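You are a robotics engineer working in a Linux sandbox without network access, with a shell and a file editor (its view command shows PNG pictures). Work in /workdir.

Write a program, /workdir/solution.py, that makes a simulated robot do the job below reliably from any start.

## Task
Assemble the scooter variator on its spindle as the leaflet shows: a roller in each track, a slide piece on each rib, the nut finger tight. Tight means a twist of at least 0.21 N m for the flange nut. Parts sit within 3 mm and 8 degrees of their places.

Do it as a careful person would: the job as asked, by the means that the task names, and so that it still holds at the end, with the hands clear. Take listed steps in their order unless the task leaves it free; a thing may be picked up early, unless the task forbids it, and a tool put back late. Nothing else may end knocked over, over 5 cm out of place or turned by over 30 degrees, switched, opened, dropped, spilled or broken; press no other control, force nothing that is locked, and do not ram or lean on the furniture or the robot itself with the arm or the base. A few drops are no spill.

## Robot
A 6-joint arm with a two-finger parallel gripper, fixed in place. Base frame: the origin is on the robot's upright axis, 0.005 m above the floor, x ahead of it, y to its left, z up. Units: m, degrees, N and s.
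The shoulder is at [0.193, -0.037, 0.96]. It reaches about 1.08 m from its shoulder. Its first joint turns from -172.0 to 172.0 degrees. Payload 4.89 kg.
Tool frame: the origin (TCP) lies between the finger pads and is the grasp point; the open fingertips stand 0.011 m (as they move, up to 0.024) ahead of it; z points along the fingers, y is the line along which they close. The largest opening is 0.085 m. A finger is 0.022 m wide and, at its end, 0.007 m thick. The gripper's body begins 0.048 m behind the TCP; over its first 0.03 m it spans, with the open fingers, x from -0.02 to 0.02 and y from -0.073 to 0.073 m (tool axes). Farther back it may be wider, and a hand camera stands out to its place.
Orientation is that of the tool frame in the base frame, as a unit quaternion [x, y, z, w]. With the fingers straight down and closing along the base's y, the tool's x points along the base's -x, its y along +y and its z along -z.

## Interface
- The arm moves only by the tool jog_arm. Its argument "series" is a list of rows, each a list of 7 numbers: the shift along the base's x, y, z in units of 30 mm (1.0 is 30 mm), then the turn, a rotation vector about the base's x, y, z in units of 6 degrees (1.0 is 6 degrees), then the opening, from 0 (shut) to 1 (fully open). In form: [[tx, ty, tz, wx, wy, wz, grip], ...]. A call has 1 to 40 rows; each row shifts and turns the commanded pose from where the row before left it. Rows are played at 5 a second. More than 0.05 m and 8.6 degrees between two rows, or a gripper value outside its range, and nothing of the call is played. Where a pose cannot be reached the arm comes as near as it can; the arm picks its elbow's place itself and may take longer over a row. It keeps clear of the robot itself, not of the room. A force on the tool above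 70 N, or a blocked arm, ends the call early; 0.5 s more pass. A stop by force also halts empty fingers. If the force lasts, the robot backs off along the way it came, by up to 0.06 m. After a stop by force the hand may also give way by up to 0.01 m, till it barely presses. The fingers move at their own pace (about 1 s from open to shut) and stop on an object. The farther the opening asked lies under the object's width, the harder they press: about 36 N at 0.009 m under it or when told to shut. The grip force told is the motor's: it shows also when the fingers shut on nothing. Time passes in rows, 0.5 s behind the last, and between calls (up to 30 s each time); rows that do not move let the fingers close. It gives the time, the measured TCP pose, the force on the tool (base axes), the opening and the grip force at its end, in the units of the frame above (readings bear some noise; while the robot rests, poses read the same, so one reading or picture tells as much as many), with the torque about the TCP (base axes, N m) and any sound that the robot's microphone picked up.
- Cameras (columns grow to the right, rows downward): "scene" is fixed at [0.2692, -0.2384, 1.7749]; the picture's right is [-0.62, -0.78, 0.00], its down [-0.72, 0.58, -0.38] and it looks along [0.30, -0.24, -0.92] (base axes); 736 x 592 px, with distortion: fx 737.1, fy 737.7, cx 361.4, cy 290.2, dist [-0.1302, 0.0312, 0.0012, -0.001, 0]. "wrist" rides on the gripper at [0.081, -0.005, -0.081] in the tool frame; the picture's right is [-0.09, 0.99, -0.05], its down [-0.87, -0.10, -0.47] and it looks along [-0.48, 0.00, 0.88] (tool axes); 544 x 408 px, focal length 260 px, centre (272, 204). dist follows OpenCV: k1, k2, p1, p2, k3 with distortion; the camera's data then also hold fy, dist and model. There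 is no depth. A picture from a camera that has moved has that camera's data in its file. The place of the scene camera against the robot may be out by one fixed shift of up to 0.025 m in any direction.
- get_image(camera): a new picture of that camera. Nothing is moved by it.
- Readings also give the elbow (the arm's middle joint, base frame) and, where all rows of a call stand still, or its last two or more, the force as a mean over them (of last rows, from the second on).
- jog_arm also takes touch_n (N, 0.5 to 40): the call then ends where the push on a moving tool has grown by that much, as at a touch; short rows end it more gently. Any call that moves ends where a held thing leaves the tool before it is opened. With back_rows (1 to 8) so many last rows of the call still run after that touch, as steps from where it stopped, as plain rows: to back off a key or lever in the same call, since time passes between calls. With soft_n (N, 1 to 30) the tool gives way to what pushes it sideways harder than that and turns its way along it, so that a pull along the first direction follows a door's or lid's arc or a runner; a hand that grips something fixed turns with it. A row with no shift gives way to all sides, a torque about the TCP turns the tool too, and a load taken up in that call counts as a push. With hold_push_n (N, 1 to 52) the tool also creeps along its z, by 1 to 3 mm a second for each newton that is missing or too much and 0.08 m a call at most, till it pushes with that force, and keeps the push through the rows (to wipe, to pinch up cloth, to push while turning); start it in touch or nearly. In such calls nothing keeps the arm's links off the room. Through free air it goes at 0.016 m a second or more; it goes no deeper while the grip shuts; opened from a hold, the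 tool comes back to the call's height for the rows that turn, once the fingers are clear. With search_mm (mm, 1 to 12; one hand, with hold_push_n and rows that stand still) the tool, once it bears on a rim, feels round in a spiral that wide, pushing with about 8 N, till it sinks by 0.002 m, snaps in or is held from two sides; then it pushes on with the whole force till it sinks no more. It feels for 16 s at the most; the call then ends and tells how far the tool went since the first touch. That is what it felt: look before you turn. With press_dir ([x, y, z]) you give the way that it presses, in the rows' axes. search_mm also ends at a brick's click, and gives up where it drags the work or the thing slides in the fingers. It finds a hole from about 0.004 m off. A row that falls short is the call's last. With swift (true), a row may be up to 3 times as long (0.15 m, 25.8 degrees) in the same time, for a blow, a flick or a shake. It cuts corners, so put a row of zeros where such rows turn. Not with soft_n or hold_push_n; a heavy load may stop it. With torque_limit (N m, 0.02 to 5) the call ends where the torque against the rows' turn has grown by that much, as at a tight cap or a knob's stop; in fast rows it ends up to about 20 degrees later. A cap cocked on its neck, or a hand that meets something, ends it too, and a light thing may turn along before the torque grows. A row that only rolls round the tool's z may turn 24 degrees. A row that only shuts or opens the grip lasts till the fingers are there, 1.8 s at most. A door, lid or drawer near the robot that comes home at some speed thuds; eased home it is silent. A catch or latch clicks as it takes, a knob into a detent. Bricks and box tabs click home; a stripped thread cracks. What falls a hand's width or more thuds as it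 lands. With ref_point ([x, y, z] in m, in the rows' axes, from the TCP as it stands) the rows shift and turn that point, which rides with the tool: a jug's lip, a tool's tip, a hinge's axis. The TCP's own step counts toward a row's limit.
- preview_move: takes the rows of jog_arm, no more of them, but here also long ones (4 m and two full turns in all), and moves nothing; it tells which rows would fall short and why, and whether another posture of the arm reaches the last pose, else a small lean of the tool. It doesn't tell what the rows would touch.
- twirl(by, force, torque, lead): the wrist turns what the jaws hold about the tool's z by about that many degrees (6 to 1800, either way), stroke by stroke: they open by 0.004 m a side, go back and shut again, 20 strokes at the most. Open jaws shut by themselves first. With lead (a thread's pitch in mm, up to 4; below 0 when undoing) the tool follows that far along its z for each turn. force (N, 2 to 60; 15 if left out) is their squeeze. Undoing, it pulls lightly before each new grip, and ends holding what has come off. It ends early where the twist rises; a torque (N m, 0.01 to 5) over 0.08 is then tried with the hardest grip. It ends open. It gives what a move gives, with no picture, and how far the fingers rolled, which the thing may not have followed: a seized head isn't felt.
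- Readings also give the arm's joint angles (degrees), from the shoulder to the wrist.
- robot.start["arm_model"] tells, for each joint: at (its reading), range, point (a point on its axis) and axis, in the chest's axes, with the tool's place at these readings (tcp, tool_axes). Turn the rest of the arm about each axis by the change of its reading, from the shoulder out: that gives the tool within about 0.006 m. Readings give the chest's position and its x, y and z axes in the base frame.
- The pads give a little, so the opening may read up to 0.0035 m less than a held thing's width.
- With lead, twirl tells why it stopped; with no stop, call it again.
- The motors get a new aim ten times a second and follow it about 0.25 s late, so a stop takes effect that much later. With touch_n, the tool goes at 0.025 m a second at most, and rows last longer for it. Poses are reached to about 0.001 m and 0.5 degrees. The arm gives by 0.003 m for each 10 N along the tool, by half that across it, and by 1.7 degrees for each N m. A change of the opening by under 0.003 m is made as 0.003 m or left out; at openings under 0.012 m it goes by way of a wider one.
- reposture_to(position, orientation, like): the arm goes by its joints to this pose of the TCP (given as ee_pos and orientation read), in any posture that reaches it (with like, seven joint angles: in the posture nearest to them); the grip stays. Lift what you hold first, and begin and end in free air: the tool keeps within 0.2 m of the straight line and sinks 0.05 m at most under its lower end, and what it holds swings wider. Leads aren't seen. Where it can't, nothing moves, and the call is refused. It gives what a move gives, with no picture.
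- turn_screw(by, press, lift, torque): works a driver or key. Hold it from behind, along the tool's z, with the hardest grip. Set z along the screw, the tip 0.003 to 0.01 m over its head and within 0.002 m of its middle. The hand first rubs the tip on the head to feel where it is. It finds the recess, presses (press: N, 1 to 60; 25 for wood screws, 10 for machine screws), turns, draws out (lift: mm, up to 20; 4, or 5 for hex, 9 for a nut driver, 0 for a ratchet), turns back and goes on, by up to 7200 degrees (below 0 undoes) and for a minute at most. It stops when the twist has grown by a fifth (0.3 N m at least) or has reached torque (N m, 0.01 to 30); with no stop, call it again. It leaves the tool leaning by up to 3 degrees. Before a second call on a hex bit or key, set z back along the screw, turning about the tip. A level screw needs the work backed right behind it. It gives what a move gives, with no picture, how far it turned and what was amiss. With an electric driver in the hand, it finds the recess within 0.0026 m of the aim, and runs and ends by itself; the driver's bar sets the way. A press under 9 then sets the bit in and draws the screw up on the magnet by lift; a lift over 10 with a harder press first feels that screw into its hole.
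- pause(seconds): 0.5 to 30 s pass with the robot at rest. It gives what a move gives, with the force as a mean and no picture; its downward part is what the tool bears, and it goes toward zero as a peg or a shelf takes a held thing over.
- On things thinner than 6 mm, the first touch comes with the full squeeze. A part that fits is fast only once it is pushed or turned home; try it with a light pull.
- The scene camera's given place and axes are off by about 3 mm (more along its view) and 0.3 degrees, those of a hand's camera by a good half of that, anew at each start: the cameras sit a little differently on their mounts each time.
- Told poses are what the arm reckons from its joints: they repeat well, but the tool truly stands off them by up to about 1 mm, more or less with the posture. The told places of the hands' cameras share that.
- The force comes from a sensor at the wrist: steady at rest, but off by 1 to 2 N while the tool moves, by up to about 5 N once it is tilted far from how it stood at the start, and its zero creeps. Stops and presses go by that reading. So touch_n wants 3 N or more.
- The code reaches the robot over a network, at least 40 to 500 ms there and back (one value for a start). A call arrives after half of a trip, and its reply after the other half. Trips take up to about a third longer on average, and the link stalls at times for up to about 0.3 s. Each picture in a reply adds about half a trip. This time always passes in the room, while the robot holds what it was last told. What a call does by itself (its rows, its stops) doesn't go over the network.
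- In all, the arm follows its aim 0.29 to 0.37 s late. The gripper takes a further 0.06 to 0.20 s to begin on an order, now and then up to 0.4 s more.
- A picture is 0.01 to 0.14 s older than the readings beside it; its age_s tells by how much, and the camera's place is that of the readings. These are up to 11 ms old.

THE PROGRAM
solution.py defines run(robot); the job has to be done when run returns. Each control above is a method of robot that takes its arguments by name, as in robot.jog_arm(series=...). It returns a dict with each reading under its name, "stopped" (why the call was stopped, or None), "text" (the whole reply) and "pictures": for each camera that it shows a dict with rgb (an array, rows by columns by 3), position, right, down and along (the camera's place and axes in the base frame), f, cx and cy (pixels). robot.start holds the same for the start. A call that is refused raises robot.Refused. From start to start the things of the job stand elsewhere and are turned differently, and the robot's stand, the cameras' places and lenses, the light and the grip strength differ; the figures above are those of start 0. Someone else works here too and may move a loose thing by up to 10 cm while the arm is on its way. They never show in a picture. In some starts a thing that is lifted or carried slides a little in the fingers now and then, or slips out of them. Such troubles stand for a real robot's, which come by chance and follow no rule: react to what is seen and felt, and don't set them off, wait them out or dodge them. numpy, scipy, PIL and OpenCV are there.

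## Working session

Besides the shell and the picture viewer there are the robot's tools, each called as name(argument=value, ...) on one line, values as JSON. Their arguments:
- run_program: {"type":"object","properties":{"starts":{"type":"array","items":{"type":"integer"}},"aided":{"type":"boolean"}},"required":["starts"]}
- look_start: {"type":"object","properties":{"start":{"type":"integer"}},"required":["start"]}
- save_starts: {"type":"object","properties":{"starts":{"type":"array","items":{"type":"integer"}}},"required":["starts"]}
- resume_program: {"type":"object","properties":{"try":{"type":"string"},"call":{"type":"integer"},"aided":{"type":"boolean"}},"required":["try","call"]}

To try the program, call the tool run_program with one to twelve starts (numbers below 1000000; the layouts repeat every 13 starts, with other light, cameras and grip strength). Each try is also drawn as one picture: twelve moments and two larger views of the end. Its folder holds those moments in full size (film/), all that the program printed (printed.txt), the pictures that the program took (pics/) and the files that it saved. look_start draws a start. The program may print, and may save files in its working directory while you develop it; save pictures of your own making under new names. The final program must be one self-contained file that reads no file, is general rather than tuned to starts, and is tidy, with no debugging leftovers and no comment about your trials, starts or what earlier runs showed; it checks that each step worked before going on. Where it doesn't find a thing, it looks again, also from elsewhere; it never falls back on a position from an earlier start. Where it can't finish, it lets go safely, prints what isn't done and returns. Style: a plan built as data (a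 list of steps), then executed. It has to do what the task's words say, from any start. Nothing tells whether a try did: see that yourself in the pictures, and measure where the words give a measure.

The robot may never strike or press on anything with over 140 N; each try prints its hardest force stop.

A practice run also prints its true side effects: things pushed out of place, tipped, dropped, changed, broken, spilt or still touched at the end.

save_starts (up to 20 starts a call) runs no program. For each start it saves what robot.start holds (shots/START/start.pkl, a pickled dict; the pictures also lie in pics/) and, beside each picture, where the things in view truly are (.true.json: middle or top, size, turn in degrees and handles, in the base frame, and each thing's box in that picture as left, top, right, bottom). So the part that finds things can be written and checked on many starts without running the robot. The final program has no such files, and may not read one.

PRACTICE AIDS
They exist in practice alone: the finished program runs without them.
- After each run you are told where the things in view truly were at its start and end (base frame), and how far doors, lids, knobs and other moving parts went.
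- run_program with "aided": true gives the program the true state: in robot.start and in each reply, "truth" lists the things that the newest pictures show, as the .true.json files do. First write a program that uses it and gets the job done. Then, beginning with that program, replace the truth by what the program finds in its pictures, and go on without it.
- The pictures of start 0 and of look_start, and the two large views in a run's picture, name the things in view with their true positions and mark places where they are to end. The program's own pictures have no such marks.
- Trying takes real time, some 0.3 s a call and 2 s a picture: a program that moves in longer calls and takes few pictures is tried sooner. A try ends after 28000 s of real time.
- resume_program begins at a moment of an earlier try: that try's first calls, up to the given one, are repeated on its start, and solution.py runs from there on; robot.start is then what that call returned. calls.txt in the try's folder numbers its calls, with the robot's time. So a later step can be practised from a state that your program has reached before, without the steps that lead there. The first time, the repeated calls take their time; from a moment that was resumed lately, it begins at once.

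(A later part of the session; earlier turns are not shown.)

```bash
cd /workdir && for s in 8 12 3; do echo == $s; grep -E "EXP|STOP" runs/016_start$s/log.txt | cut -c1-120;  grep -E "bedded|not level" runs/016_start$s/log.txt | head -5; done
```

```text
== 8
EXP push 6 under 25 bite 3.7 shift 7 touch -0.2 z -0.3 0.6 F 6.2 6.1 w 23.4 23.4 gf 31 12
EXP push 6 under 4 bite 2.7 shift 0 touch 1.1 z 0.9 -1.1 F 6.4 7.7 w 24.1 24.1 gf 17 15
EXP push 12 under 25 bite 2.7 shift 0 touch 1.3 z 0.6 9.4 F 12.5 14.6 w 7.7 4.9 gf 31 18
  bedded [-0.04  0.02 -0.62] [ 0.   -0.14  0.99] [ 0.03 -0.12  0.99] 0.69 [-38.28   0.78  13.06]
  bedded [-0.03  0.05 -0.52] [ 0.   -0.14  0.99] [-0.   -0.12  0.99] 0.72 [-38.21   1.13  13.07]
  bedded [-0.05  0.03 -0.08] [ 0.02 -0.14  0.99] [ 0.04 -0.18  0.98] 0.68 [-37.95   0.88  13.06]
== 12
   STOP stopped in row 2: the held thing left the tool; the commanded pose is now the measured one 74.5
EXP push 6 under 25 bite 3.7 shift 0 touch 1.1 z 1.0 1.9 F 4.8 5.7 w 25.2 0.0 gf 80 12
EXP push 12 under 25 bite 2.7 shift 0 touch -0.1 z -0.2 0.5 F 12.7 10.4 w 24.8 24.8 gf 72 23
EXP push 0 under 25 bite 2.7 shift 0 touch -0.2 z -0.2 0.6 F 0.7 2.4 w 24.4 24.4 gf 80 26
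EXP push 6 under 25 bite 2.7 shift 0 touch -0.4 z -0.4 0.6 F 6.4 6.9 w 24.4 24.4 gf 80 29
EXP push 6 under 25 bite 2.7 shift 0 touch -0.3 z -0.3 0.5 F 6.3 5.9 w 24.4 24.4 gf 75 32
EXP push 3 under 25 bite 2.7 shift 0 touch -0.0 z -0.0 0.5 F 2.1 2.4 w 24.4 24.4 gf 80 35
EXP push 12 under 25 bite 2.7 shift 0 touch -0.1 z -0.1 0.5 F 11.2 12.2 w 24.4 24.4 gf 74 38
EXP push 0 under 25 bite 2.7 shift 0 touch -0.3 z -0.3 0.6 F 1.0 2.9 w 24.4 24.4 gf 79 41
EXP push 6 under 4 bite 2.7 shift 0 touch -0.3 z -0.5 0.4 F 5.9 6.1 w 24.4 24.4 gf 30 44
EXP push 0 under 4 bite 2.7 shift 0 touch -0.3 z -0.3 0.5 F 1.0 2.7 w 24.4 24.4 gf 29 47
EXP push 6 under 25 bite 2.7 shift 0 touch -0.2 z -0.2 0.5 F 5.7 5.7 w 24.4 24.4 gf 80 50
EXP push 3 under 25 bite 2.7 shift 0 touch -0.1 z -0.1 0.5 F 4.8 2.8 w 24.4 24.4 gf 73 53
EXP push 12 under 25 bite 2.7 shift 0 touch -0.4 z -0.4 0.6 F 10.8 11.9 w 24.4 24.4 gf 72 56
EXP push 0 under 25 bite 2.7 shift 0 touch -0.2 z -0.2 0.7 F 0.2 1.2 w 24.4 24.4 gf 80 59
EXP push 6 under 4 bite 2.7 shift 0 touch -0.3 z -0.4 0.6 F 7.2 7.2 w 24.4 24.4 gf 32 62
EXP push 0 under 4 bite 2.7 shift 0 touch -0.1 z -0.1 0.5 F 1.0 2.3 w 24.4 24.4 gf 30 65
  bedded [ 0.05  0.14 -1.5 ] [ 0.   -0.15  0.99] [-0.   -0.15  0.99] 0.56 [-36.5   57.6   13.33]
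  not level 0.56
  bedded [-0.07 -0.07  0.66] [0. 0. 1.] [-0.02  0.03  1.  ] 0.61 [112.13  56.07   2.22]
  bedded [ 0.02 -0.01  0.27] [-0.  0.  1.] [0.02 0.04 1.  ] 0.62 [112.05  56.22   2.22]
  bedded [-0.03 -0.01  0.44] [0. 0. 1.] [0.   0.02 1.  ] 0.63 [112.01  56.1    2.22]
== 3
EXP push 6 under 25 bite 3.7 shift 4 touch -1.5 z -1.6 -0.7 F 5.9 4.9 w 25.5 25.5 gf 58 12
EXP push 6 under 4 bite 3.7 shift 4 touch -1.4 z -1.5 -0.7 F 5.9 6.4 w 25.5 25.5 gf 21 15
EXP push 12 under 25 bite 3.7 shift 4 touch -0.4 z -0.5 0.4 F 11.0 12.9 w 25.2 25.2 gf 54 18
EXP push 0 under 25 bite 3.7 shift 4 touch -1.0 z -1.0 -0.3 F 0.7 2.8 w 25.2 25.2 gf 57 21
EXP push 6 under 25 bite 3.7 shift 4 touch -0.5 z -0.6 0.3 F 4.8 6.5 w 25.2 25.2 gf 58 24
EXP push 6 under 25 bite 2.7 shift 0 touch -0.2 z -0.3 0.8 F 6.9 6.1 w 24.9 24.9 gf 57 29
EXP push 3 under 25 bite 2.7 shift 0 touch -0.2 z -0.3 0.4 F 3.9 4.4 w 24.9 24.9 gf 57 34
EXP push 12 under 25 bite 2.7 shift 0 touch -0.3 z -0.3 0.5 F 11.6 11.7 w 24.9 24.9 gf 58 39
EXP push 0 under 25 bite 2.7 shift 0 touch -0.3 z -0.3 0.6 F 0.5 1.7 w 24.9 24.9 gf 58 44
EXP push 6 under 4 bite 2.7 shift 0 touch -0.2 z -0.3 0.5 F 6.2 6.5 w 24.9 24.9 gf 17 49
EXP push 0 under 4 bite 2.7 shift 0 touch -0.3 z -0.3 0.5 F -1.0 1.7 w 24.9 24.9 gf 17 54
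EXP push 6 under 25 bite 2.7 shift 0 touch -0.2 z -0.3 0.6 F 6.2 5.6 w 24.9 24.9 gf 53 59
EXP push 3 under 25 bite 2.7 shift 0 touch -0.1 z -0.2 0.5 F 3.1 2.3 w 24.9 24.9 gf 58 64
  bedded [ 0.01  0.03 -1.08] [ 0.12 -0.02  0.99] [0.14 0.02 0.99] 0.60 [65.85  6.55 12.84]
  not level 0.60
  bedded [ 0.02  0.   -1.02] [ 0.12 -0.01  0.99] [0.15 0.02 0.99] 0.59 [65.89  6.68 12.84]
  not level 0.59
  bedded [ 0.07 -0.01 -0.85] [ 0.12 -0.    0.99] [0.13 0.   0.99] 0.62 [65.75  6.81 12.84]
```

```bash
cd /workdir && ls && wc -l src/*.py && cat build.sh && cat src/a_geom.py src/b_shapes.py
```

```text
build.sh
dev
pics
runs
shots
solution.py
src
start0
v
  151 src/a_geom.py
  237 src/b_shapes.py
  262 src/c_vision.py
  165 src/d_arm.py
  212 src/e_bench.py
  112 src/f_grips.py
  257 src/g_hand.py
  468 src/h_job.py
 1864 total
#!/bin/bash
cd /workdir
if [ "$1" = final ]; then cat src/*.py | grep -v '#DBG' > solution.py; else cat src/*.py dev/tail_common.py "$@" > solution.py; fi
python -c "import solution" && wc -l solution.py
"""Assembles the scooter variator on its spindle, in the leaflet's order.

Lengths are millimetres and angles degrees, in the robot's base frame. Each part has an
edge model at nominal size; poses, the common scale, all heights and the hand camera's
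mounting error are measured anew by fitting those models to pictures.
"""
import itertools
from collections import Counter
from contextlib import suppress
from dataclasses import dataclass, replace
from functools import partial

import cv2
import numpy as np
from scipy.optimize import linprog
from scipy.spatial.transform import Rotation

EX, EY, UP = np.eye(3)


class Failed(Exception):
    """A step cannot be finished."""


# ------------------------------------------------------------------ geometry

def unit(v):
    return v / np.maximum(np.linalg.norm(v, axis=-1, keepdims=True), 1e-9)


def wrap(angle, period=360.0):
    return (angle + period / 2) % period - period / 2


def heading(angle):
    return np.array([np.cos(np.radians(angle)), np.sin(np.radians(angle)), 0.0])


COMPASS = np.array([heading(a) for a in np.arange(7.5, 360, 15)])


def bearing(v):
    return float(np.degrees(np.arctan2(v[1], v[0])))


def apart(a, b):
    """Horizontal distance."""
    return float(np.hypot(a[0] - b[0], a[1] - b[1]))


def angle_between(a, b):
    return float(np.degrees(np.arctan2(np.linalg.norm(np.cross(a, b)), a @ b)))


def turn(rotvec):
    return cv2.Rodrigues(np.radians(np.asarray(rotvec, float)))[0]


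def rotvec_of(matrix):
    return Rotation.from_matrix(matrix).as_rotvec(degrees=True)


def swing(a, b):
    """The shortest rotation that takes direction a to direction b."""
    return turn(unit(np.cross(a, b)) * angle_between(a, b))


def downward(yaw):
    """Tool axes with the fingers down and the hand camera looking toward the bearing yaw."""
    return turn(UP * yaw) @ np.diag([-1.0, 1.0, -1.0])


def lean_and_yaw(axes):
    """Splits tool axes so that axes = turn(lean) @ downward(yaw)."""
    lean = swing(-UP, axes[:, 2])
    return rotvec_of(lean), bearing(-lean.T @ axes[:, 0])


class Pose:
    def __init__(self, p, axes=None):
        self.p = np.array(p, float)
        self.axes = np.eye(3) if axes is None else axes

    def __matmul__(self, other):
        return Pose(self.to_world(other.p), self.axes @ other.axes)

    def inverse(self):
        return Pose(-self.p @ self.axes, self.axes.T)

    def to_world(self, points):
        return np.asarray(points) @ self.axes.T + self.p

    def to_local(self, points):
        return (points - self.p) @ self.axes

    def shifted(self, by):
        return Pose(self.p + by, self.axes)

    @property
    def yaw(self):
        return bearing(self.axes[:, 0])

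    @property
    def tilt(self):
        return angle_between(self.axes[:, 2], UP)


@dataclass
class Solid:
    """A prism with a rounded rectangular section, standing on its pose's origin."""
    pose: Pose
    height: float
    radius: float = 0.0
    half: tuple = (0.0, 0.0)
    bore: float = -np.inf

    def placed(self, pose, scale):
        return Solid(pose @ Pose(self.pose.p * scale, self.pose.axes), self.height * scale,
                     self.radius * scale, (self.half[0] * scale, self.half[1] * scale), self.bore * scale)

    def rims(self):
        """Points round its lower and upper rim."""
        section = COMPASS * self.radius + np.sign(COMPASS) * [*self.half, 0]
        return self.pose.to_world(np.vstack([section, section + UP * self.height]))

    def distance(self, points):
        """Signed distance of points from the solid."""
        def outside(a, b):
            return np.hypot(np.maximum(a, 0), np.maximum(b, 0)) + np.minimum(np.maximum(a, b), 0)

        q = self.pose.to_local(points)
        section = outside(abs(q[..., 0]) - self.half[0], abs(q[..., 1]) - self.half[1])
        return outside(np.maximum(section - self.radius, self.bore - section),
                       abs(q[..., 2] - self.height / 2) - self.height / 2)


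def cylinder(radius, low, high, at=(0, 0), bore=-np.inf):
    return Solid(Pose([at[0], at[1], low]), high - low, radius, bore=bore)


def clearance(points, solids, enough=30.0):
    """The least distance between the points and the solids, capped at enough."""
    centre = points.mean(0)
    spread = np.linalg.norm(points - centre, axis=1).max()
    least = enough
    for solid in solids:
        if solid.distance(centre) - spread < least:
            least = min(least, solid.distance(points).min())
    return float(least)


# ------------------------------------------------------------------ models of the parts
# An edge sample is a row: point, tangent, the normals of its two faces, kind, weight and
# its lighter side as seen from above (1 left, -1 right, 0 either).

SHARP, OUTLINE = 0, 1


def line(a, b, first=UP, second=UP, kind=SHARP, weight=1.0, step=1.6, light=0):
    a, b = np.array(a, float), np.array(b, float)
    count = max(2, int(np.linalg.norm(b - a) / step))
    points = a + (b - a) * np.linspace(0, 1, count + 2)[1:-1, None]
    return np.c_[points, np.tile([*unit(b - a), *first, *second, kind, weight, light], (count, 1))]


def strip(a, b, half, step):
    """Both edges of a narrow, light top face that runs along x."""
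    return np.vstack([line(a + EY * half * side, b + EY * half * side, step=step, light=-side)
                      for side in (-1, 1)])


def circle(radius, z, face=UP, side=0, kind=SHARP, weight=1.0, count=24, arc=(0, 360), at=(0, 0), light=0):
    """A level circle between a flat face and a wall that faces out (side 1) or in (-1)."""
    out = np.array([heading(a) for a in np.linspace(*arc, 2 * count + 1)[1::2]])
    flat = np.tile(face, (count, 1))
    return np.c_[out * radius + [*at, z], np.cross(UP, out), flat, out * side if side else flat,
                 np.tile([kind, weight, light], (count, 1))]


def around(count, edges, start=0.0):
    """The edges repeated evenly about the z axis."""
    edges = np.vstack(edges)
    return np.vstack([np.c_[(edges[:, :12].reshape(-1, 3) @ turn(UP * a).T).reshape(-1, 12),
                            edges[:, 12:]] for a in start + np.arange(count) * 360 / count])


def barrel(radius, low, high, weight=1.0, step=2.0):
    """The outline of an upright cylinder's wall."""
    return around(40, [line([radius, 0, low], [radius, 0, high], heading(-4.5), heading(4.5),
                            OUTLINE, weight, step)])


def box(half):
    edges = []
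    for i, j, k in ((0, 1, 2), (1, 2, 0), (2, 0, 1)):
        for a, b in itertools.product((-1, 1), repeat=2):
            first, second, along = a * np.eye(3)[i], b * np.eye(3)[j], np.eye(3)[k]
            edges.append(line((first + second - along) * half, (first + second + along) * half,
                              first, second))
    return np.vstack(edges)


def block(half, low, high, at=(0, 0), yaw=0.0):
    return Solid(Pose([at[0], at[1], low], turn(UP * yaw)), high - low, 0, half)


STANDING, LYING, SIDEWAYS, INVERTED = np.eye(3), turn(EX * 90), turn(EY * 90), turn(EX * 180)


@dataclass(eq=False)
class Kind:
    """A kind of part. Its z axis is its axis of symmetry, upright when it stands."""
    name: str
    edges: np.ndarray
    solids: list              # the last one is what the pads take hold of
    bite: float = 0.0         # how far the fingertips go down over it
    offset: float = 0.0       # how far from the pads' middle it is held for fitting
    rests: tuple = ((STANDING, 0),)   # ways to lie, each with the turn after which it looks the same
    rings: tuple = ()         # radius and height over the bench of the circles that give it away
    colour: tuple = None      # mix of red, green and blue in which it alone stands out

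    def __post_init__(self):
        self.edges = np.vstack(self.edges)
        points = self.edges[:, :3]
        self.radius = np.hypot(points[:, 0], points[:, 1]).max()
        self.large = bool(self.radius > 20)       # small parts may lie on it
        self.low = min(s.pose.p[2] for s in self.solids)
        self.high = max(s.pose.p[2] + s.height for s in self.solids)


BASE_HALF, BASE_TOP, BOLT_AT, DISC_TOP, SPINDLE_TOP = 62.0, 5.6, 52.3, 38.0, 95.8
TRACK_FLOOR, RIM_TOP, HUB_TOP, HUB_RADIUS, RIB_TOP = 10.7, 28.4, 31.1, 13.3, 38.0
ROLLER_RADIUS, ROLLER_HALF = 7.5, 6.2
SLIDER_HALF, SLOT_HALF, SLOT_TOP = np.array([5.72, 4.8, 8.0]), 1.65, 1.3
NOTCH_INNER, NOTCH_HALF = 30.1, 5.25
ROLLER_AT, SLIDER_AT = 22.0, 36.6     # from the spindle's axis
RAMP_AT = 33.8                        # the upper end of a track, for a roller
GREEN = (-1.6, 1.4, 0.2)

BASE = Kind("spindle base", [
    circle(45.9, 28.6, count=72), circle(4.65, SPINDLE_TOP, count=16), barrel(5.7, 42, 80, step=4),
    around(4, [line([BASE_HALF, -55, BASE_TOP], [BASE_HALF, 55, BASE_TOP], weight=0.6, step=6),
               circle(5.0, 10.5, count=10, at=(BOLT_AT, BOLT_AT))])],
    [block((BASE_HALF, BASE_HALF), 0, BASE_TOP), cylinder(46, 0, 29),
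     cylinder(36, 0, 33), cylinder(20, 0, DISC_TOP), cylinder(6, 0, SPINDLE_TOP),
     *(cylinder(6.5, 0, 10.5, (a * BOLT_AT, b * BOLT_AT)) for a in (-1, 1) for b in (-1, 1))])
BOARD = Kind("parts board", [
    around(2, [line([80, -100, 10], [80, 100, 10], step=6), line([-80, 100, 10], [80, 100, 10], step=6)])],
    [block((80, 100), 0, 10), block((20.5, 3.5), 0, 20, (55, -70)),
     *(block((70.3, 1.5), 0, 12.4, (0, y)) for y in (7, 23, 62, 78))])
BUSH = Kind("drive bush", [
    circle(9.5, 33.1, side=1, count=32), circle(6.35, 32.9), barrel(9.6, 0, 33, 0.5, 4),
    circle(9.5, 0, -UP, 1, weight=0.3), circle(6.35, 0.2, -UP)],
    [cylinder(9.6, 0, 33.2)], bite=18, rests=((STANDING, 0), (LYING, 180)),
    rings=((9.5, 33), (6.35, 33)))
PULLEY = Kind("sliding pulley", [
    circle(45.9, RIM_TOP, count=60, light=1), circle(43.0, RIM_TOP, count=48, light=-1),
    circle(9.8, HUB_TOP, light=-1),
    around(6, [strip([inner, y, low], [outer, y, high], 0.87, 2.4) for y in (-7.65, 7.65)
               for inner, low, outer, high in ((15, 16.5, 23, 16.5), (26, 16.7, 41, 24.5))], start=30),
    around(3, [strip([35.5, 0, 37.1], [43.3, 0, 37.1], 1.1, 1.2)]
           + [line([x, y, low], [x, y, 36.1], EX * out, EY * np.sign(y), OUTLINE, step=2.5)
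              for x, low, out in ((34.5, 18, -1), (43.6, 29, 1)) for y in (-1.35, 1.35)])],
    [cylinder(46, 0, 16), *(cylinder(46, 0, top, bore=r) for r, top in ((31, 19), (37, 22), (43.3, RIM_TOP))),
     *(block((4.75, 1.35), 0, RIB_TOP, heading(a) * 39.25, a) for a in (0, 120, 240)),
     cylinder(HUB_RADIUS, 16, HUB_TOP)], bite=12, rests=((STANDING, 120),),
    rings=((45.9, RIM_TOP), (12.6, HUB_TOP), (9.8, HUB_TOP)))
ROLLER = Kind("roller", [
    *(circle(ROLLER_RADIUS - 0.4, ROLLER_HALF * end, UP * end, 1, OUTLINE) for end in (1, -1)),
    barrel(ROLLER_RADIUS, -ROLLER_HALF, ROLLER_HALF, step=1.3)],
    [cylinder(ROLLER_RADIUS, -ROLLER_HALF, ROLLER_HALF)], bite=4.4, offset=9.5,
    rests=((LYING, 180), (STANDING, 0)), colour=GREEN)
PLATE = Kind("ramp plate", [
    circle(12.25, 13.0), circle(5.9, 13.0, count=16),
    around(3, [circle(42, 3.0, count=20, arc=(9, 111)),
               line([NOTCH_INNER, -NOTCH_HALF, 3.0], [NOTCH_INNER, NOTCH_HALF, 3.0]),
               *(line([NOTCH_INNER, y, 3.0], [41.5, y, 3.0]) for y in (-NOTCH_HALF, NOTCH_HALF))])],
    [cylinder(42, 0, 3.0), cylinder(12.25, 3.0, 13.1)], bite=8.2, rests=((STANDING, 120),),
    rings=((42, 3.0), (12.25, 13.0), (5.9, 13.0)))
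SLIDER = Kind("slide piece", [box(SLIDER_HALF)],
              [block(SLIDER_HALF[:2], -SLIDER_HALF[2], SLIDER_HALF[2])], bite=6.5,
              rests=((STANDING, 180), (LYING, 180), (SIDEWAYS, 180)))
WASHER = Kind("thrust washer", [
    *(circle(12.4, 1.35 * end, UP * end, 1, OUTLINE, count=40) for end in (1, -1)),
    *(circle(6.4, 1.35 * end, UP * end, -1, OUTLINE) for end in (1, -1))],
    [cylinder(12.5, -1.4, 1.4)], bite=2.7, rings=((12.4, 4), (6.4, 4)))
NUT = Kind("flange nut", [
    circle(11.95, 1.9, side=1, count=32, weight=0.7), circle(6.1, 12.6),
    around(6, [line([9.0, -5.2, 12.6], [9.0, 5.2, 12.6], UP, EX, step=2)]),
    circle(11.95, 0, -UP, count=32), circle(6.4, 0, -UP)],
    [cylinder(12, 0, 2.2), cylinder(9.2, 2.2, 12.6)], bite=8.4,
    rests=((STANDING, 60), (INVERTED, 60), (turn(EY * 105), 360)),
    rings=((6.1, 12.6), (9.4, 12.6), (12, 2)))


@dataclass(eq=False)
class Part:
    kind: Kind
    pose: Pose
    scale: float
    quality: float = 0.0      # share of the model's visible edges found in the pictures

    def at(self, pose):
        return Part(self.kind, pose, self.scale)

    def solids(self):
        return [s.placed(self.pose, self.scale) for s in self.kind.solids]

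    def centre(self):
        return self.pose.to_world(UP * (self.kind.low + self.kind.high) / 2 * self.scale)

    def hull(self):
        return np.vstack([solid.rims() for solid in self.solids()])

    def foot(self):
        return self.hull()[:, 2].min()

    def turned(self, rotation):
        """The same part, turned about its centre."""
        centre = self.centre()
        return self.at(Pose(centre + rotation @ (self.pose.p - centre), rotation @ self.pose.axes))

    def resting(self, spot):
        """The same part, shifted so that it rests on the spot."""
        return self.at(self.pose.shifted(spot - [*self.centre()[:2], self.foot()]))

    def upmost(self):
        """The direction in the part that would be straight up if it lay on a level surface."""
        axes = self.pose.axes
        if self.kind is not SLIDER and abs(axes[2, 2]) < 0.7:
            return unit(UP - axes[:, 2] * axes[2, 2])
        index = abs(axes[2]).argmax() if self.kind is SLIDER else 2
        return axes[:, index] * np.sign(axes[2, index])

    def levelled(self):
        return self.turned(swing(self.upmost(), UP))


def ways_to_lie(kind, scale, spot):
    """The part on the spot, on each of its faces and turned every way."""
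    return [Part(kind, Pose(spot, turn(UP * yaw) @ rest), scale).resting(spot)
            for rest, period in kind.rests for yaw in range(0, max(period, 1), 5 if kind.large else 20)]


# ------------------------------------------------------------------ model of the hand

FULL_OPENING, PAD_HALF, PAD_THICK = 85.0, 11.0, 7.0
WRIST_RADIUS = 45.0


def tip_reach(opening):
    """How far the fingertips stand ahead of the TCP; the fingers swing on parallel links."""
    return float(np.sqrt(57.5 ** 2 - (opening / 2 - 5.5) ** 2)) - 33.3


def finger_slabs(opening):
    """One finger as slabs, each between two sections: z, half width in x, inner y, outer y."""
    tip, y = tip_reach(opening), opening / 2
    pad = [(tip - back, PAD_HALF, y, y + PAD_THICK) for back in (0, 14, 37)]
    links = [(tip - 6, 7, y, y + 10.5), (tip - 10, 7, y, y + 13), (tip - 22, 7, y, y + 13),
             (tip - 37, 7, y, y + 13), (tip - 41, 19.5, y, y + 16), (tip - 49, 19.5, y, y + 32),
             (-62, 19.5, 0, max(63, y + 32)), (-80, 19.5, 0, 68)]
    return [*zip(pad, pad[1:]), *zip(links, links[1:])]


def finger_points(opening):
    """Points on both fingers and their links, in the tool frame."""
    levels = np.vstack([np.linspace(a, b, 2, endpoint=False) for a, b in finger_slabs(opening)])
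    return np.array([[x * half, side * y, z] for z, half, inner, outer in levels
                     for x in (-1, -0.5, 0, 0.5, 1) for y in (inner, outer) for side in (-1, 1)])


def swept_tips(opening, width):
    """Points close together on the area that the fingertips sweep as they shut on that width."""
    return np.array([[x, side * y, tip_reach(max(width, 2 * (y - PAD_THICK)))] for side in (-1, 1)
                     for x in np.linspace(-PAD_HALF, PAD_HALF, 11)
                     for y in np.linspace(width / 2, opening / 2 + PAD_THICK, 6)])


def body_points():
    """Points on the hand's body, its camera and the arm's last link, in the tool frame."""
    camera = itertools.product(range(58, 103, 11), range(-22, 23, 11), (-64, -104))
    plug = itertools.product((-62, -51), range(-18, 19, 12), (-82, -120))
    return np.vstack([*(COMPASS * 42 + UP * z for z in (-80, -105, -130, -180)), list(camera), list(plug)])


BODY_POINTS = body_points()
```

```bash
cd /workdir && cat src/c_vision.py src/d_arm.py
```

```text
# ------------------------------------------------------------------ pictures and model fitting

CHANNELS = np.array([[0.33, 0.34, 0.33], [0.9, 0, -0.9], [-0.6, 1.2, -0.6]], np.float32)
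FAINT_EDGE = 2.5              # grey levels per pixel


def sample(image, pixels, how=cv2.INTER_LINEAR):
    """The image's values at a two-dimensional array of pixel positions."""
    return cv2.remap(image, np.ascontiguousarray(pixels, np.float32), None, how)


class View:
    """A picture with its camera. For the hand camera, mount is the camera's pose in the tool."""

    def __init__(self, picture, tool=None, mount=None, opening=FULL_OPENING):
        self.rgb = picture["rgb"]
        self.focal = np.array([picture["f"], picture.get("fy") or picture["f"]], float)
        self.middle = np.array([picture["cx"], picture["cy"]]) - 0.5
        self.distortion = picture.get("dist")
        self.told = camera_pose(picture)
        self.tool, self.mount = tool, mount
        self.free = np.zeros(self.rgb.shape[:2], np.uint8)
        self.free[3:-3, 3:-3] = 1
        if tool is not None:
            self._mask_fingers(opening)

    @property
    def camera(self):
        return self.told if self.tool is None else self.tool @ self.mount

    def _mask_fingers(self, opening):
        for side, slab in itertools.product((-1, 1), finger_slabs(opening)[:-1]):
            corners = [[x * (half + 1), side * y, z + 0.5] for z, half, inner, outer in slab
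                       for x in (-1, 1) for y in (inner - 1, outer + 1.5)]
            outline = self.project(self.tool.to_world(corners)).round().astype(np.int32)
            cv2.fillConvexPoly(self.free, cv2.convexHull(outline), 0)

    def project(self, points):
        q = self.camera.to_local(points)
        flat = np.clip(q[..., :2] / np.maximum(q[..., 2:], 1e-3), -4, 4)
        if self.distortion is not None:
            k1, k2, p1, p2, k3 = self.distortion
            x, y = flat[..., 0], flat[..., 1]
            r2 = x * x + y * y
            gain = 1 + r2 * (k1 + r2 * (k2 + r2 * k3))
            bent = np.stack([x * gain + 2 * p1 * x * y + p2 * (r2 + 2 * x * x),
                             y * gain + 2 * p2 * x * y + p1 * (r2 + 2 * y * y)], -1)
            flat = np.where(r2[..., None] < 2, bent, flat)
        return flat * self.focal + self.middle

    def shows(self, points):
        """Which points fall in the picture and beside the fingers."""
        return sample(self.free, self.project(np.atleast_2d(points))[None], cv2.INTER_NEAREST)[0] > 0

    def window(self, pixels, margin, colour):
        """Gradients (x, y) around the pixels, with the window's corner."""
        size = np.array(self.rgb.shape[1::-1])
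        low = np.clip(pixels.min(0) - margin, 0, size - 8).astype(int)
        high = np.clip(pixels.max(0) + margin, low + 8, size).astype(int)
        cut = np.s_[low[1]:high[1], low[0]:high[0]]
        mix = CHANNELS if colour is None else np.array([colour, [0] * 3, [0] * 3], np.float32)
        image = cv2.GaussianBlur(self.rgb[cut].astype(np.float32) @ mix.T, (0, 0), 0.7)
        free = self.free[cut][..., None]
        return cv2.Scharr(image, -1, 1, 0) / 32 * free, cv2.Scharr(image, -1, 0, 1) / 32 * free, low

    def colours(self, points):
        return sample(self.rgb, self.project(points)[None])[0].astype(float)


def camera_pose(picture):
    axes = np.array([picture["right"], picture["down"], picture["along"]], float).T
    return Pose(np.array(picture["position"]) * 1000, Rotation.from_matrix(axes).as_matrix())


def hidden(points, eye, solids):
    """Which points the solids hide from the eye."""
    steps = np.r_[np.arange(1.5, 30, 1.5), np.arange(30, 110, 4)]
    rays = points[:, None] + unit(eye - points)[:, None] * steps[:, None]
    middle = rays.mean(0)
    spread = np.linalg.norm(points - points.mean(0), axis=1).max()
    blocked = np.zeros(len(points), bool)
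    for solid in solids:
        if solid.distance(middle).min() <= spread:
            blocked |= solid.distance(rays).min(1) < -0.4
    return blocked


def visible_edges(part, view, screens=()):
    """Points, pixels, picture normals, weights and light sides of the edges that the view shows."""
    edges, eye = part.kind.edges, view.camera.p
    sight = unit(part.pose.to_local(eye) - edges[:, :3] * part.scale)
    first, second = (sight * edges[:, 6:9]).sum(1) > 0, (sight * edges[:, 9:12]).sum(1) > 0
    facing = np.where(edges[:, 12] == OUTLINE, first ^ second, first | second)
    edges, sight = edges[facing], sight[facing]
    points = part.pose.to_world(edges[:, :3] * part.scale)
    seen = view.shows(points)
    if seen.any():
        seen &= ~hidden(points, eye, part.solids()[1:] + list(screens))
    points, edges, sight = points[seen], edges[seen], sight[seen]
    pixels = view.project(points)
    along = unit(view.project(points + 0.1 * edges[:, 3:6] @ part.pose.axes.T) - pixels)
    weights = edges[:, 13] * np.linalg.norm(np.cross(sight, edges[:, 3:6]), axis=1)
    return points, pixels, np.c_[-along[:, 1], along[:, 0]], weights, edges[:, 14]


def edge_field(gx, gy):
    """Edge direction as a doubled-angle vector whose length saturates with contrast."""
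    xx, yy, xy = (gx * gx).sum(2), (gy * gy).sum(2), (gx * gy).sum(2)
    power = xx + yy + 1e-6
    return np.dstack([xx - yy, 2 * xy]) / (power + 2 * FAINT_EDGE * np.sqrt(power))[..., None]


def search(guesses, views, reach, step, screens=()):
    """Slides each guess sideways to where its edges match best; returns them best first."""
    grid = np.arange(-int(reach / step), int(reach / step) + 1) * step
    shifts = np.array([[x, y, 0] for x in grid for y in grid if np.hypot(x, y) <= reach + 0.1])
    scores, weight = np.zeros((len(guesses), len(shifts))), np.zeros(len(guesses))
    centre = guesses[0].centre()
    for view in views:
        offsets = view.project(centre + shifts) - view.project(centre)
        if not view.shows(centre + shifts).any():
            continue
        gx, gy, corner = view.window(view.project(guesses[0].hull()), abs(offsets).max() + 30,
                                     guesses[0].kind.colour)
        directions = cv2.GaussianBlur(edge_field(gx, gy), (0, 0), 0.7)
        for i, guess in enumerate(guesses):
            _, pixels, normals, weights, _ = visible_edges(guess, view, screens)
            if len(pixels):
                x, y = normals.T
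                wanted = np.c_[x * x - y * y, 2 * x * y] * weights[:, None]
                found = sample(directions, pixels - corner + offsets[:, None])
                scores[i] += found.reshape(len(shifts), -1) @ wanted.ravel()
                weight[i] += weights.sum()
    scores /= weight[:, None] + 5
    found = [Part(g.kind, g.pose.shifted(shifts[s.argmax()]), g.scale, s.max())
             for g, s in zip(guesses, scores)]
    return sorted(found, key=lambda part: -part.quality)


def match_edges(part, view, span, screens):
    """Looks across each model edge for the picture's edge.

    Returns the points, the pixels that each would move across its edge for a millimetre of
    shift, the offsets found (pixels), how sure each find is, and the samples' weights.
    """
    points, pixels, normals, weights, light = visible_edges(part, view, screens)
    if len(points) < 4:
        return np.zeros((0, 3)), np.zeros((0, 3)), np.zeros(0), np.zeros(0), np.zeros(0)
    gx, gy, corner = view.window(pixels, span + 6, part.kind.colour)
    steps = np.arange(-span - 0.5, span + 0.6, 0.5)
    probe = pixels[:, None] - corner + normals[:, None] * steps[:, None]
    gx, gy = sample(gx, probe, cv2.INTER_CUBIC), sample(gy, probe, cv2.INTER_CUBIC)
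    nx, ny = normals[:, 0, None, None], normals[:, 1, None, None]
    across, along = np.linalg.norm(gx * nx + gy * ny, axis=2), np.linalg.norm(gy * nx - gx * ny, axis=2)
    peak = np.zeros(across.shape, bool)
    peak[:, 1:-1] = (across[:, 1:-1] > across[:, :-2]) & (across[:, 1:-1] >= across[:, 2:])
    strength = np.maximum(across - along, 0) * peak * ((gx * nx + gy * ny)[..., 0] * light[:, None] <= 0)
    best = np.clip((np.sqrt(strength) * np.exp(-0.5 * (steps / span) ** 2)).argmax(1), 1, len(steps) - 2)
    rows = np.arange(len(points))
    before, at, after = (across[rows, best + k] for k in (-1, 0, 1))
    offsets = steps[best] + np.clip(0.25 * (after - before) / np.maximum(2 * at - before - after, 1e-6),
                                    -0.5, 0.5)
    sure = strength[rows, best] ** 2 / (strength[rows, best] ** 2 + FAINT_EDGE ** 2)
    slopes = np.stack([((view.project(points + 0.1 * e) - pixels) * normals).sum(1) * 10
                       for e in np.eye(3)], 1)
    return points, slopes, offsets, sure, weights


def rate(part, views, screens=()):
    """The share of the part's visible edges that the pictures confirm."""
    found, total = 0.0, 3.0
    for view in views:
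        _, _, offsets, sure, weights = match_edges(part, view, 1.5, screens)
        found += (weights * sure * np.exp(-0.5 * (offsets / 0.8) ** 2)).sum()
        total += weights.sum()
    return found / total


def fit(guess, views, screens=(), shift=(5, 5, 0.7), twist=(0.01, 0.01, 10), growth=1e-5,
        frame=np.eye(3), spans=(3, 2, 1.5, 1.5, 1), mount=None):
    """Refines a part's pose on its edges in several views.

    shift, twist (along frame's axes) and growth say how far the guess may be off. With mount,
    the hand camera's pose in the tool is refined too, in place.
    """
    part = guess.at(guess.pose)
    slack = np.r_[shift, np.radians(twist), growth, [] if mount is None else [3, 3, 0.001, .01, .01, .01]]
    gone = np.zeros(len(slack))
    for span in spans:
        matrix, vector = np.diag(slack ** -2.0), -gone / slack ** 2
        for view in views:
            points, slopes, offsets, sure, weights = match_edges(part, view, span, screens)
            arms = points - part.pose.p
            rows = np.c_[slopes @ frame, np.cross(arms, slopes) @ frame, (arms * slopes).sum(1)]
            if mount is not None:
                rows = np.c_[rows, -slopes @ view.tool.axes,
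                             -np.cross(points - view.camera.p, slopes) @ view.tool.axes]
            trusted = rows.T * (2 * weights * sure / (1 + (offsets / (0.45 * span)) ** 2))
            matrix += trusted @ rows
            vector += trusted @ offsets
        change = np.linalg.solve(matrix, vector)
        gone += change
        part.pose = Pose(part.pose.p + frame @ change[:3],
                         turn(np.degrees(frame @ change[3:6])) @ part.pose.axes)
        part.scale *= 1 + change[6]
        if mount is not None:
            mount.p = mount.p + change[7:10]
            mount.axes = turn(np.degrees(change[10:])) @ mount.axes
    part.quality = rate(part, views, screens)
    return part


def best_fit(guesses, views, reach, screens=(), keep=3, step=1.2, **slack):
    """Searches from all guesses, refines the most promising and returns the best."""
    found = search(guesses, views, reach, step, screens)[:keep]
    return max((fit(part, views, screens, **slack) for part in found), key=lambda part: part.quality)


def peaks(score, spacing, count):
    """Indices of the highest local maxima of a map, best first."""
    score, found = score.astype(np.float32), []
    for _ in range(count):
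        row, column = np.unravel_index(score.argmax(), score.shape)
        found.append((row, column))
        cv2.circle(score, (int(column), int(row)), int(spacing), float(score.min()), -1)
    return found


def ring_mean(image, inner, outer):
    """Each pixel's mean over the ring between two radii (pixels)."""
    span = np.arange(-int(outer), int(outer) + 1)
    radius = np.hypot(*np.meshgrid(span, span))
    kernel = ((radius >= inner) & (radius <= outer)).astype(np.float32)
    return cv2.filter2D(image.astype(np.float32), -1, kernel / kernel.sum())


def find_base(view, height):
    """The spindle base in the scene picture, with its y axis turned toward the leaflet."""
    eye, along, cell = view.camera.p, view.camera.axes[:, 2], 4.0
    span = np.arange(-600, 600, cell)
    ground = eye + along * (height - eye[2]) / along[2] + np.dstack(np.broadcast_arrays(*np.meshgrid(span, span), 0))
    rgb = np.log(sample(view.rgb, view.project(ground + UP * 30)) + 10.0)
    grey, blue = rgb.mean(2), rgb[..., 2] - rgb[..., 0]
    disc, rim = (10 / cell, 40 / cell), (49 / cell, 60 / cell)
    mottle = np.sqrt(np.maximum(ring_mean(grey ** 2, *disc) - ring_mean(grey, *disc) ** 2, 0))
    score = (ring_mean(grey, *disc) - np.maximum(ring_mean(grey, *rim), ring_mean(grey, 65 / cell, 95 / cell))
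             - mottle + ring_mean(blue, *rim) - ring_mean(blue, 90 / cell, 110 / cell))
    inside = sample(view.free, view.project(ground + UP * 30), cv2.INTER_NEAREST)
    score[ring_mean(inside, 0, 110 / cell) < 0.9] = score.min()
    base = max((best_fit([Part(BASE, Pose(ground[at], turn(UP * yaw)), scale)
                          for yaw in range(0, 90, 5) for scale in (0.94, 0.98, 1.02, 1.06)],
                         [view], 10, step=2, growth=0.03, shift=(5, 5, 0.01))
                for at in peaks(score, 60 / cell, 3)), key=lambda part: part.quality)

    def whiteness(pose):
        patch = pose.to_world([[x, y, 0] for x in range(-100, 200, 15) for y in range(200, 380, 15)])
        return np.mean(view.colours(patch).min(1) ** 2)

    base.pose = max((base.pose @ Pose([0, 0, 0], turn(UP * a)) for a in (0, 90, 180, 270)), key=whiteness)
    return base



# ------------------------------------------------------------------ the arm

ROW_SHIFT, ROW_TURN = 30.0, 6.0       # the units of a row
MAX_ROWS, MAX_ROLL = 40, 168.0


class Links:
    """What the arm can reach, from the joint model given at the start."""

    def __init__(self, start):
        model = start["arm_model"]
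        point, axis = np.array(model["point"]) * 1000, np.array(model["axis"])
        self.shoulder = point[0] + np.array(start["chest position"]) * 1000
        self.length = sum(np.linalg.norm(np.cross(point[b] - point[a], axis[1])) for a, b in ((1, 3), (3, 4)))
        self.aside = (point[6] - point[0]) @ axis[1]
        self.wrist = abs((point[6] - point[5]) @ axis[5])
        self.hand = (np.array(model["tcp"]) * 1000 - point[5]) @ axis[6]

    def facing(self, tool):
        """The first joint's angle."""
        centre = tool.p - self.hand * tool.axes[:, 2] - self.shoulder
        return bearing(centre) - np.degrees(np.arcsin(min(1, self.aside / np.hypot(*centre[:2]))))

    def roll(self, tool):
        """How far the last joint stands from the middle of its range."""
        return wrap(lean_and_yaw(tool.axes)[1] - self.facing(tool))

    def wrist_joints(self, tool):
        """The centres of the three wrist joints, from the hand to the forearm."""
        z, side = tool.axes[:, 2], heading(self.facing(tool) + 90)
        return tool.p - np.cumsum([self.hand * z, self.wrist * unit(np.cross(z, side)), self.aside * side], 0)

    def wrist_points(self, tool):
        """Points along the axes of the wrist's housings."""
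        joints = self.wrist_joints(tool)
        ways = unit(np.diff(joints, axis=0, prepend=[tool.p]))
        return np.vstack([joints + 18 * ways, joints - 45 * ways])

    def slack(self, tool):
        """How much farther the arm could stretch."""
        return self.length - np.linalg.norm(self.wrist_joints(tool)[-1] - self.shoulder)

    def reaches(self, tool):
        return self.slack(tool) > 8 and abs(self.roll(tool)) < MAX_ROLL

    def nearest(self, tool):
        """The pose, drawn toward the robot and turned until it is within reach."""
        while self.slack(tool) < 10 and apart(tool.p, self.shoulder) > 300:
            tool = tool.shifted(3 * heading(bearing(self.shoulder - tool.p)))
        roll = self.roll(tool)
        return Pose(tool.p, tool.axes @ turn(UP * (roll - np.clip(roll, -MAX_ROLL, MAX_ROLL))))


class Arm:
    """The arm with its gripper and its hand camera."""

    def __init__(self, robot):
        self.robot, self.links = robot, Links(robot.start)
        self.reading = robot.start
        self.aim, self.asked_opening, self.trail = self.pose, FULL_OPENING, []
        self.told_mount = self.pose.inverse() @ camera_pose(robot.start["pictures"]["wrist"])
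        self.mount = self.told_mount.shifted(0)

    @property
    def pose(self):
        return Pose(np.array(self.reading["ee_pos"]) * 1000,
                    Rotation.from_quat(self.reading["orientation"]).as_matrix())

    @property
    def opening(self):
        return float(np.clip(self.reading["opening"] * 1000, 0, FULL_OPENING))

    def call(self, control, aim=None, **arguments):
        """Runs one of the robot's controls; returns why it stopped early, if it did.

        The arm lands with some scatter round the commanded pose, so each reading corrects
        what is known of that pose only in part.
        """
        self.reading = getattr(self.robot, control)(**arguments)
        self.aim = self.pose
        if aim is not None and not self.reading["stopped"]:
            shift, twist = self.aim.p - aim.p, rotvec_of(self.aim.axes @ aim.axes.T)
            if np.linalg.norm(shift) < 1.5 and np.linalg.norm(twist) < 1:
                self.aim = Pose(aim.p + 0.3 * shift, turn(0.3 * twist) @ aim.axes)
        return self.reading["stopped"]

    def _row(self, shift=(0, 0, 0), rotvec=(0, 0, 0)):
        return [*(float(s / ROW_SHIFT) for s in shift), *(float(r / ROW_TURN) for r in rotvec),
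                float(np.clip(self.asked_opening / FULL_OPENING, 0, 1))]

    def way(self, start, goal, pace):
        """Poses a row apart along a straight line, with the hand turning the way that its last joint allows."""
        (lean, yaw), (end_lean, _) = lean_and_yaw(start.axes), lean_and_yaw(goal.axes)
        links = self.links
        spin = wrap(links.facing(goal) - links.facing(start)) + links.roll(goal) - links.roll(start)
        count = 1 + int(max(np.linalg.norm(goal.p - start.p) / pace,
                            (abs(spin) + np.linalg.norm(end_lean - lean)) / min(pace, 8.4)))
        poses = [Pose(start.p + (goal.p - start.p) * t,
                      turn(lean + (end_lean - lean) * t) @ downward(yaw + spin * t))
                 for t in np.linspace(0, 1, count + 1)]
        poses[1:-1] = [pose if links.slack(pose) > 4 else links.nearest(pose) for pose in poses[1:-1]]
        return poses

    def move(self, *goals, opening=None, pace=40.0, rest=0, **limits):
        """Moves through the goals at pace millimetres or degrees a row; returns why it stopped early."""
        if opening is not None:
            self.asked_opening = opening
        poses = [self.aim]
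        for goal in goals:
            poses += self.way(poses[-1], goal, pace)[1:]
        poses += poses[-1:] * rest
        self.trail = poses
        for first in range(0, len(poses) - 1, MAX_ROWS):
            leg = poses[first:first + MAX_ROWS + 1]
            rows = [self._row(b.p - a.p, rotvec_of(b.axes @ a.axes.T)) for a, b in zip(leg, leg[1:])]
            stopped = self.call("jog_arm", leg[-1], series=rows, **limits)
            if stopped:
                return stopped
        return None

    def back_off(self):
        """Goes back a few rows along the way it came."""
        here = np.argmin([np.linalg.norm(pose.p - self.aim.p) + 100 * np.linalg.norm(pose.axes - self.aim.axes)
                          for pose in self.trail])
        self.move(*self.trail[max(here - 4, 0):max(here, 1)][::-1], pace=15)

    def lower(self, height, force=4.0, pace=2.5):
        """Sinks to that height, or until the hand or its load touches; returns the way left."""
        self.move(self.aim.shifted(UP * (height - self.aim.p[2])), pace=pace, touch_n=force)
        return float(self.pose.p[2] - height)

    def rise(self, by, pace=12.0):
        straight = self.aim.shifted(UP * min(by, 20))
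        return self.move(straight, self.links.nearest(self.aim.shifted(UP * by)), pace=pace)

    def settle(self, goal, within):
        """Comes down to the goal, anew until the TCP stands within so much of it along the tool's x and y."""
        self.move(goal, pace=6)
        for attempt in range(10):
            if np.all(abs(goal.to_local(self.pose.p)[:2]) < np.add(within, 0.015 * attempt)):
                break
            self.move(goal.shifted(UP * 2), goal, pace=3)
        _SETTLE.append(attempt)  #DBG

    def grip(self, opening):
        self.move(opening=opening, rest=2)
        return self.opening

    def squeeze(self):
        """Shuts the fingers on what lies between them; returns its width."""
        return self.grip(0)

    def twirl(self, torque, pitch):
        """Screws in what the fingers hold, for some strokes; returns why it stopped. It ends open."""
        stopped = self.call("twirl", by=1800, torque=torque, lead=pitch)
        self.asked_opening = self.opening
        return stopped

    def look(self):
        picture = self.robot.get_image(camera="wrist")["pictures"]["wrist"]
        seen_from = camera_pose(picture) @ self.told_mount.inverse()
        tool = Pose(0.7 * self.pose.p + 0.3 * seen_from.p, seen_from.axes)
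        return View(picture, tool, self.mount, self.opening)
```

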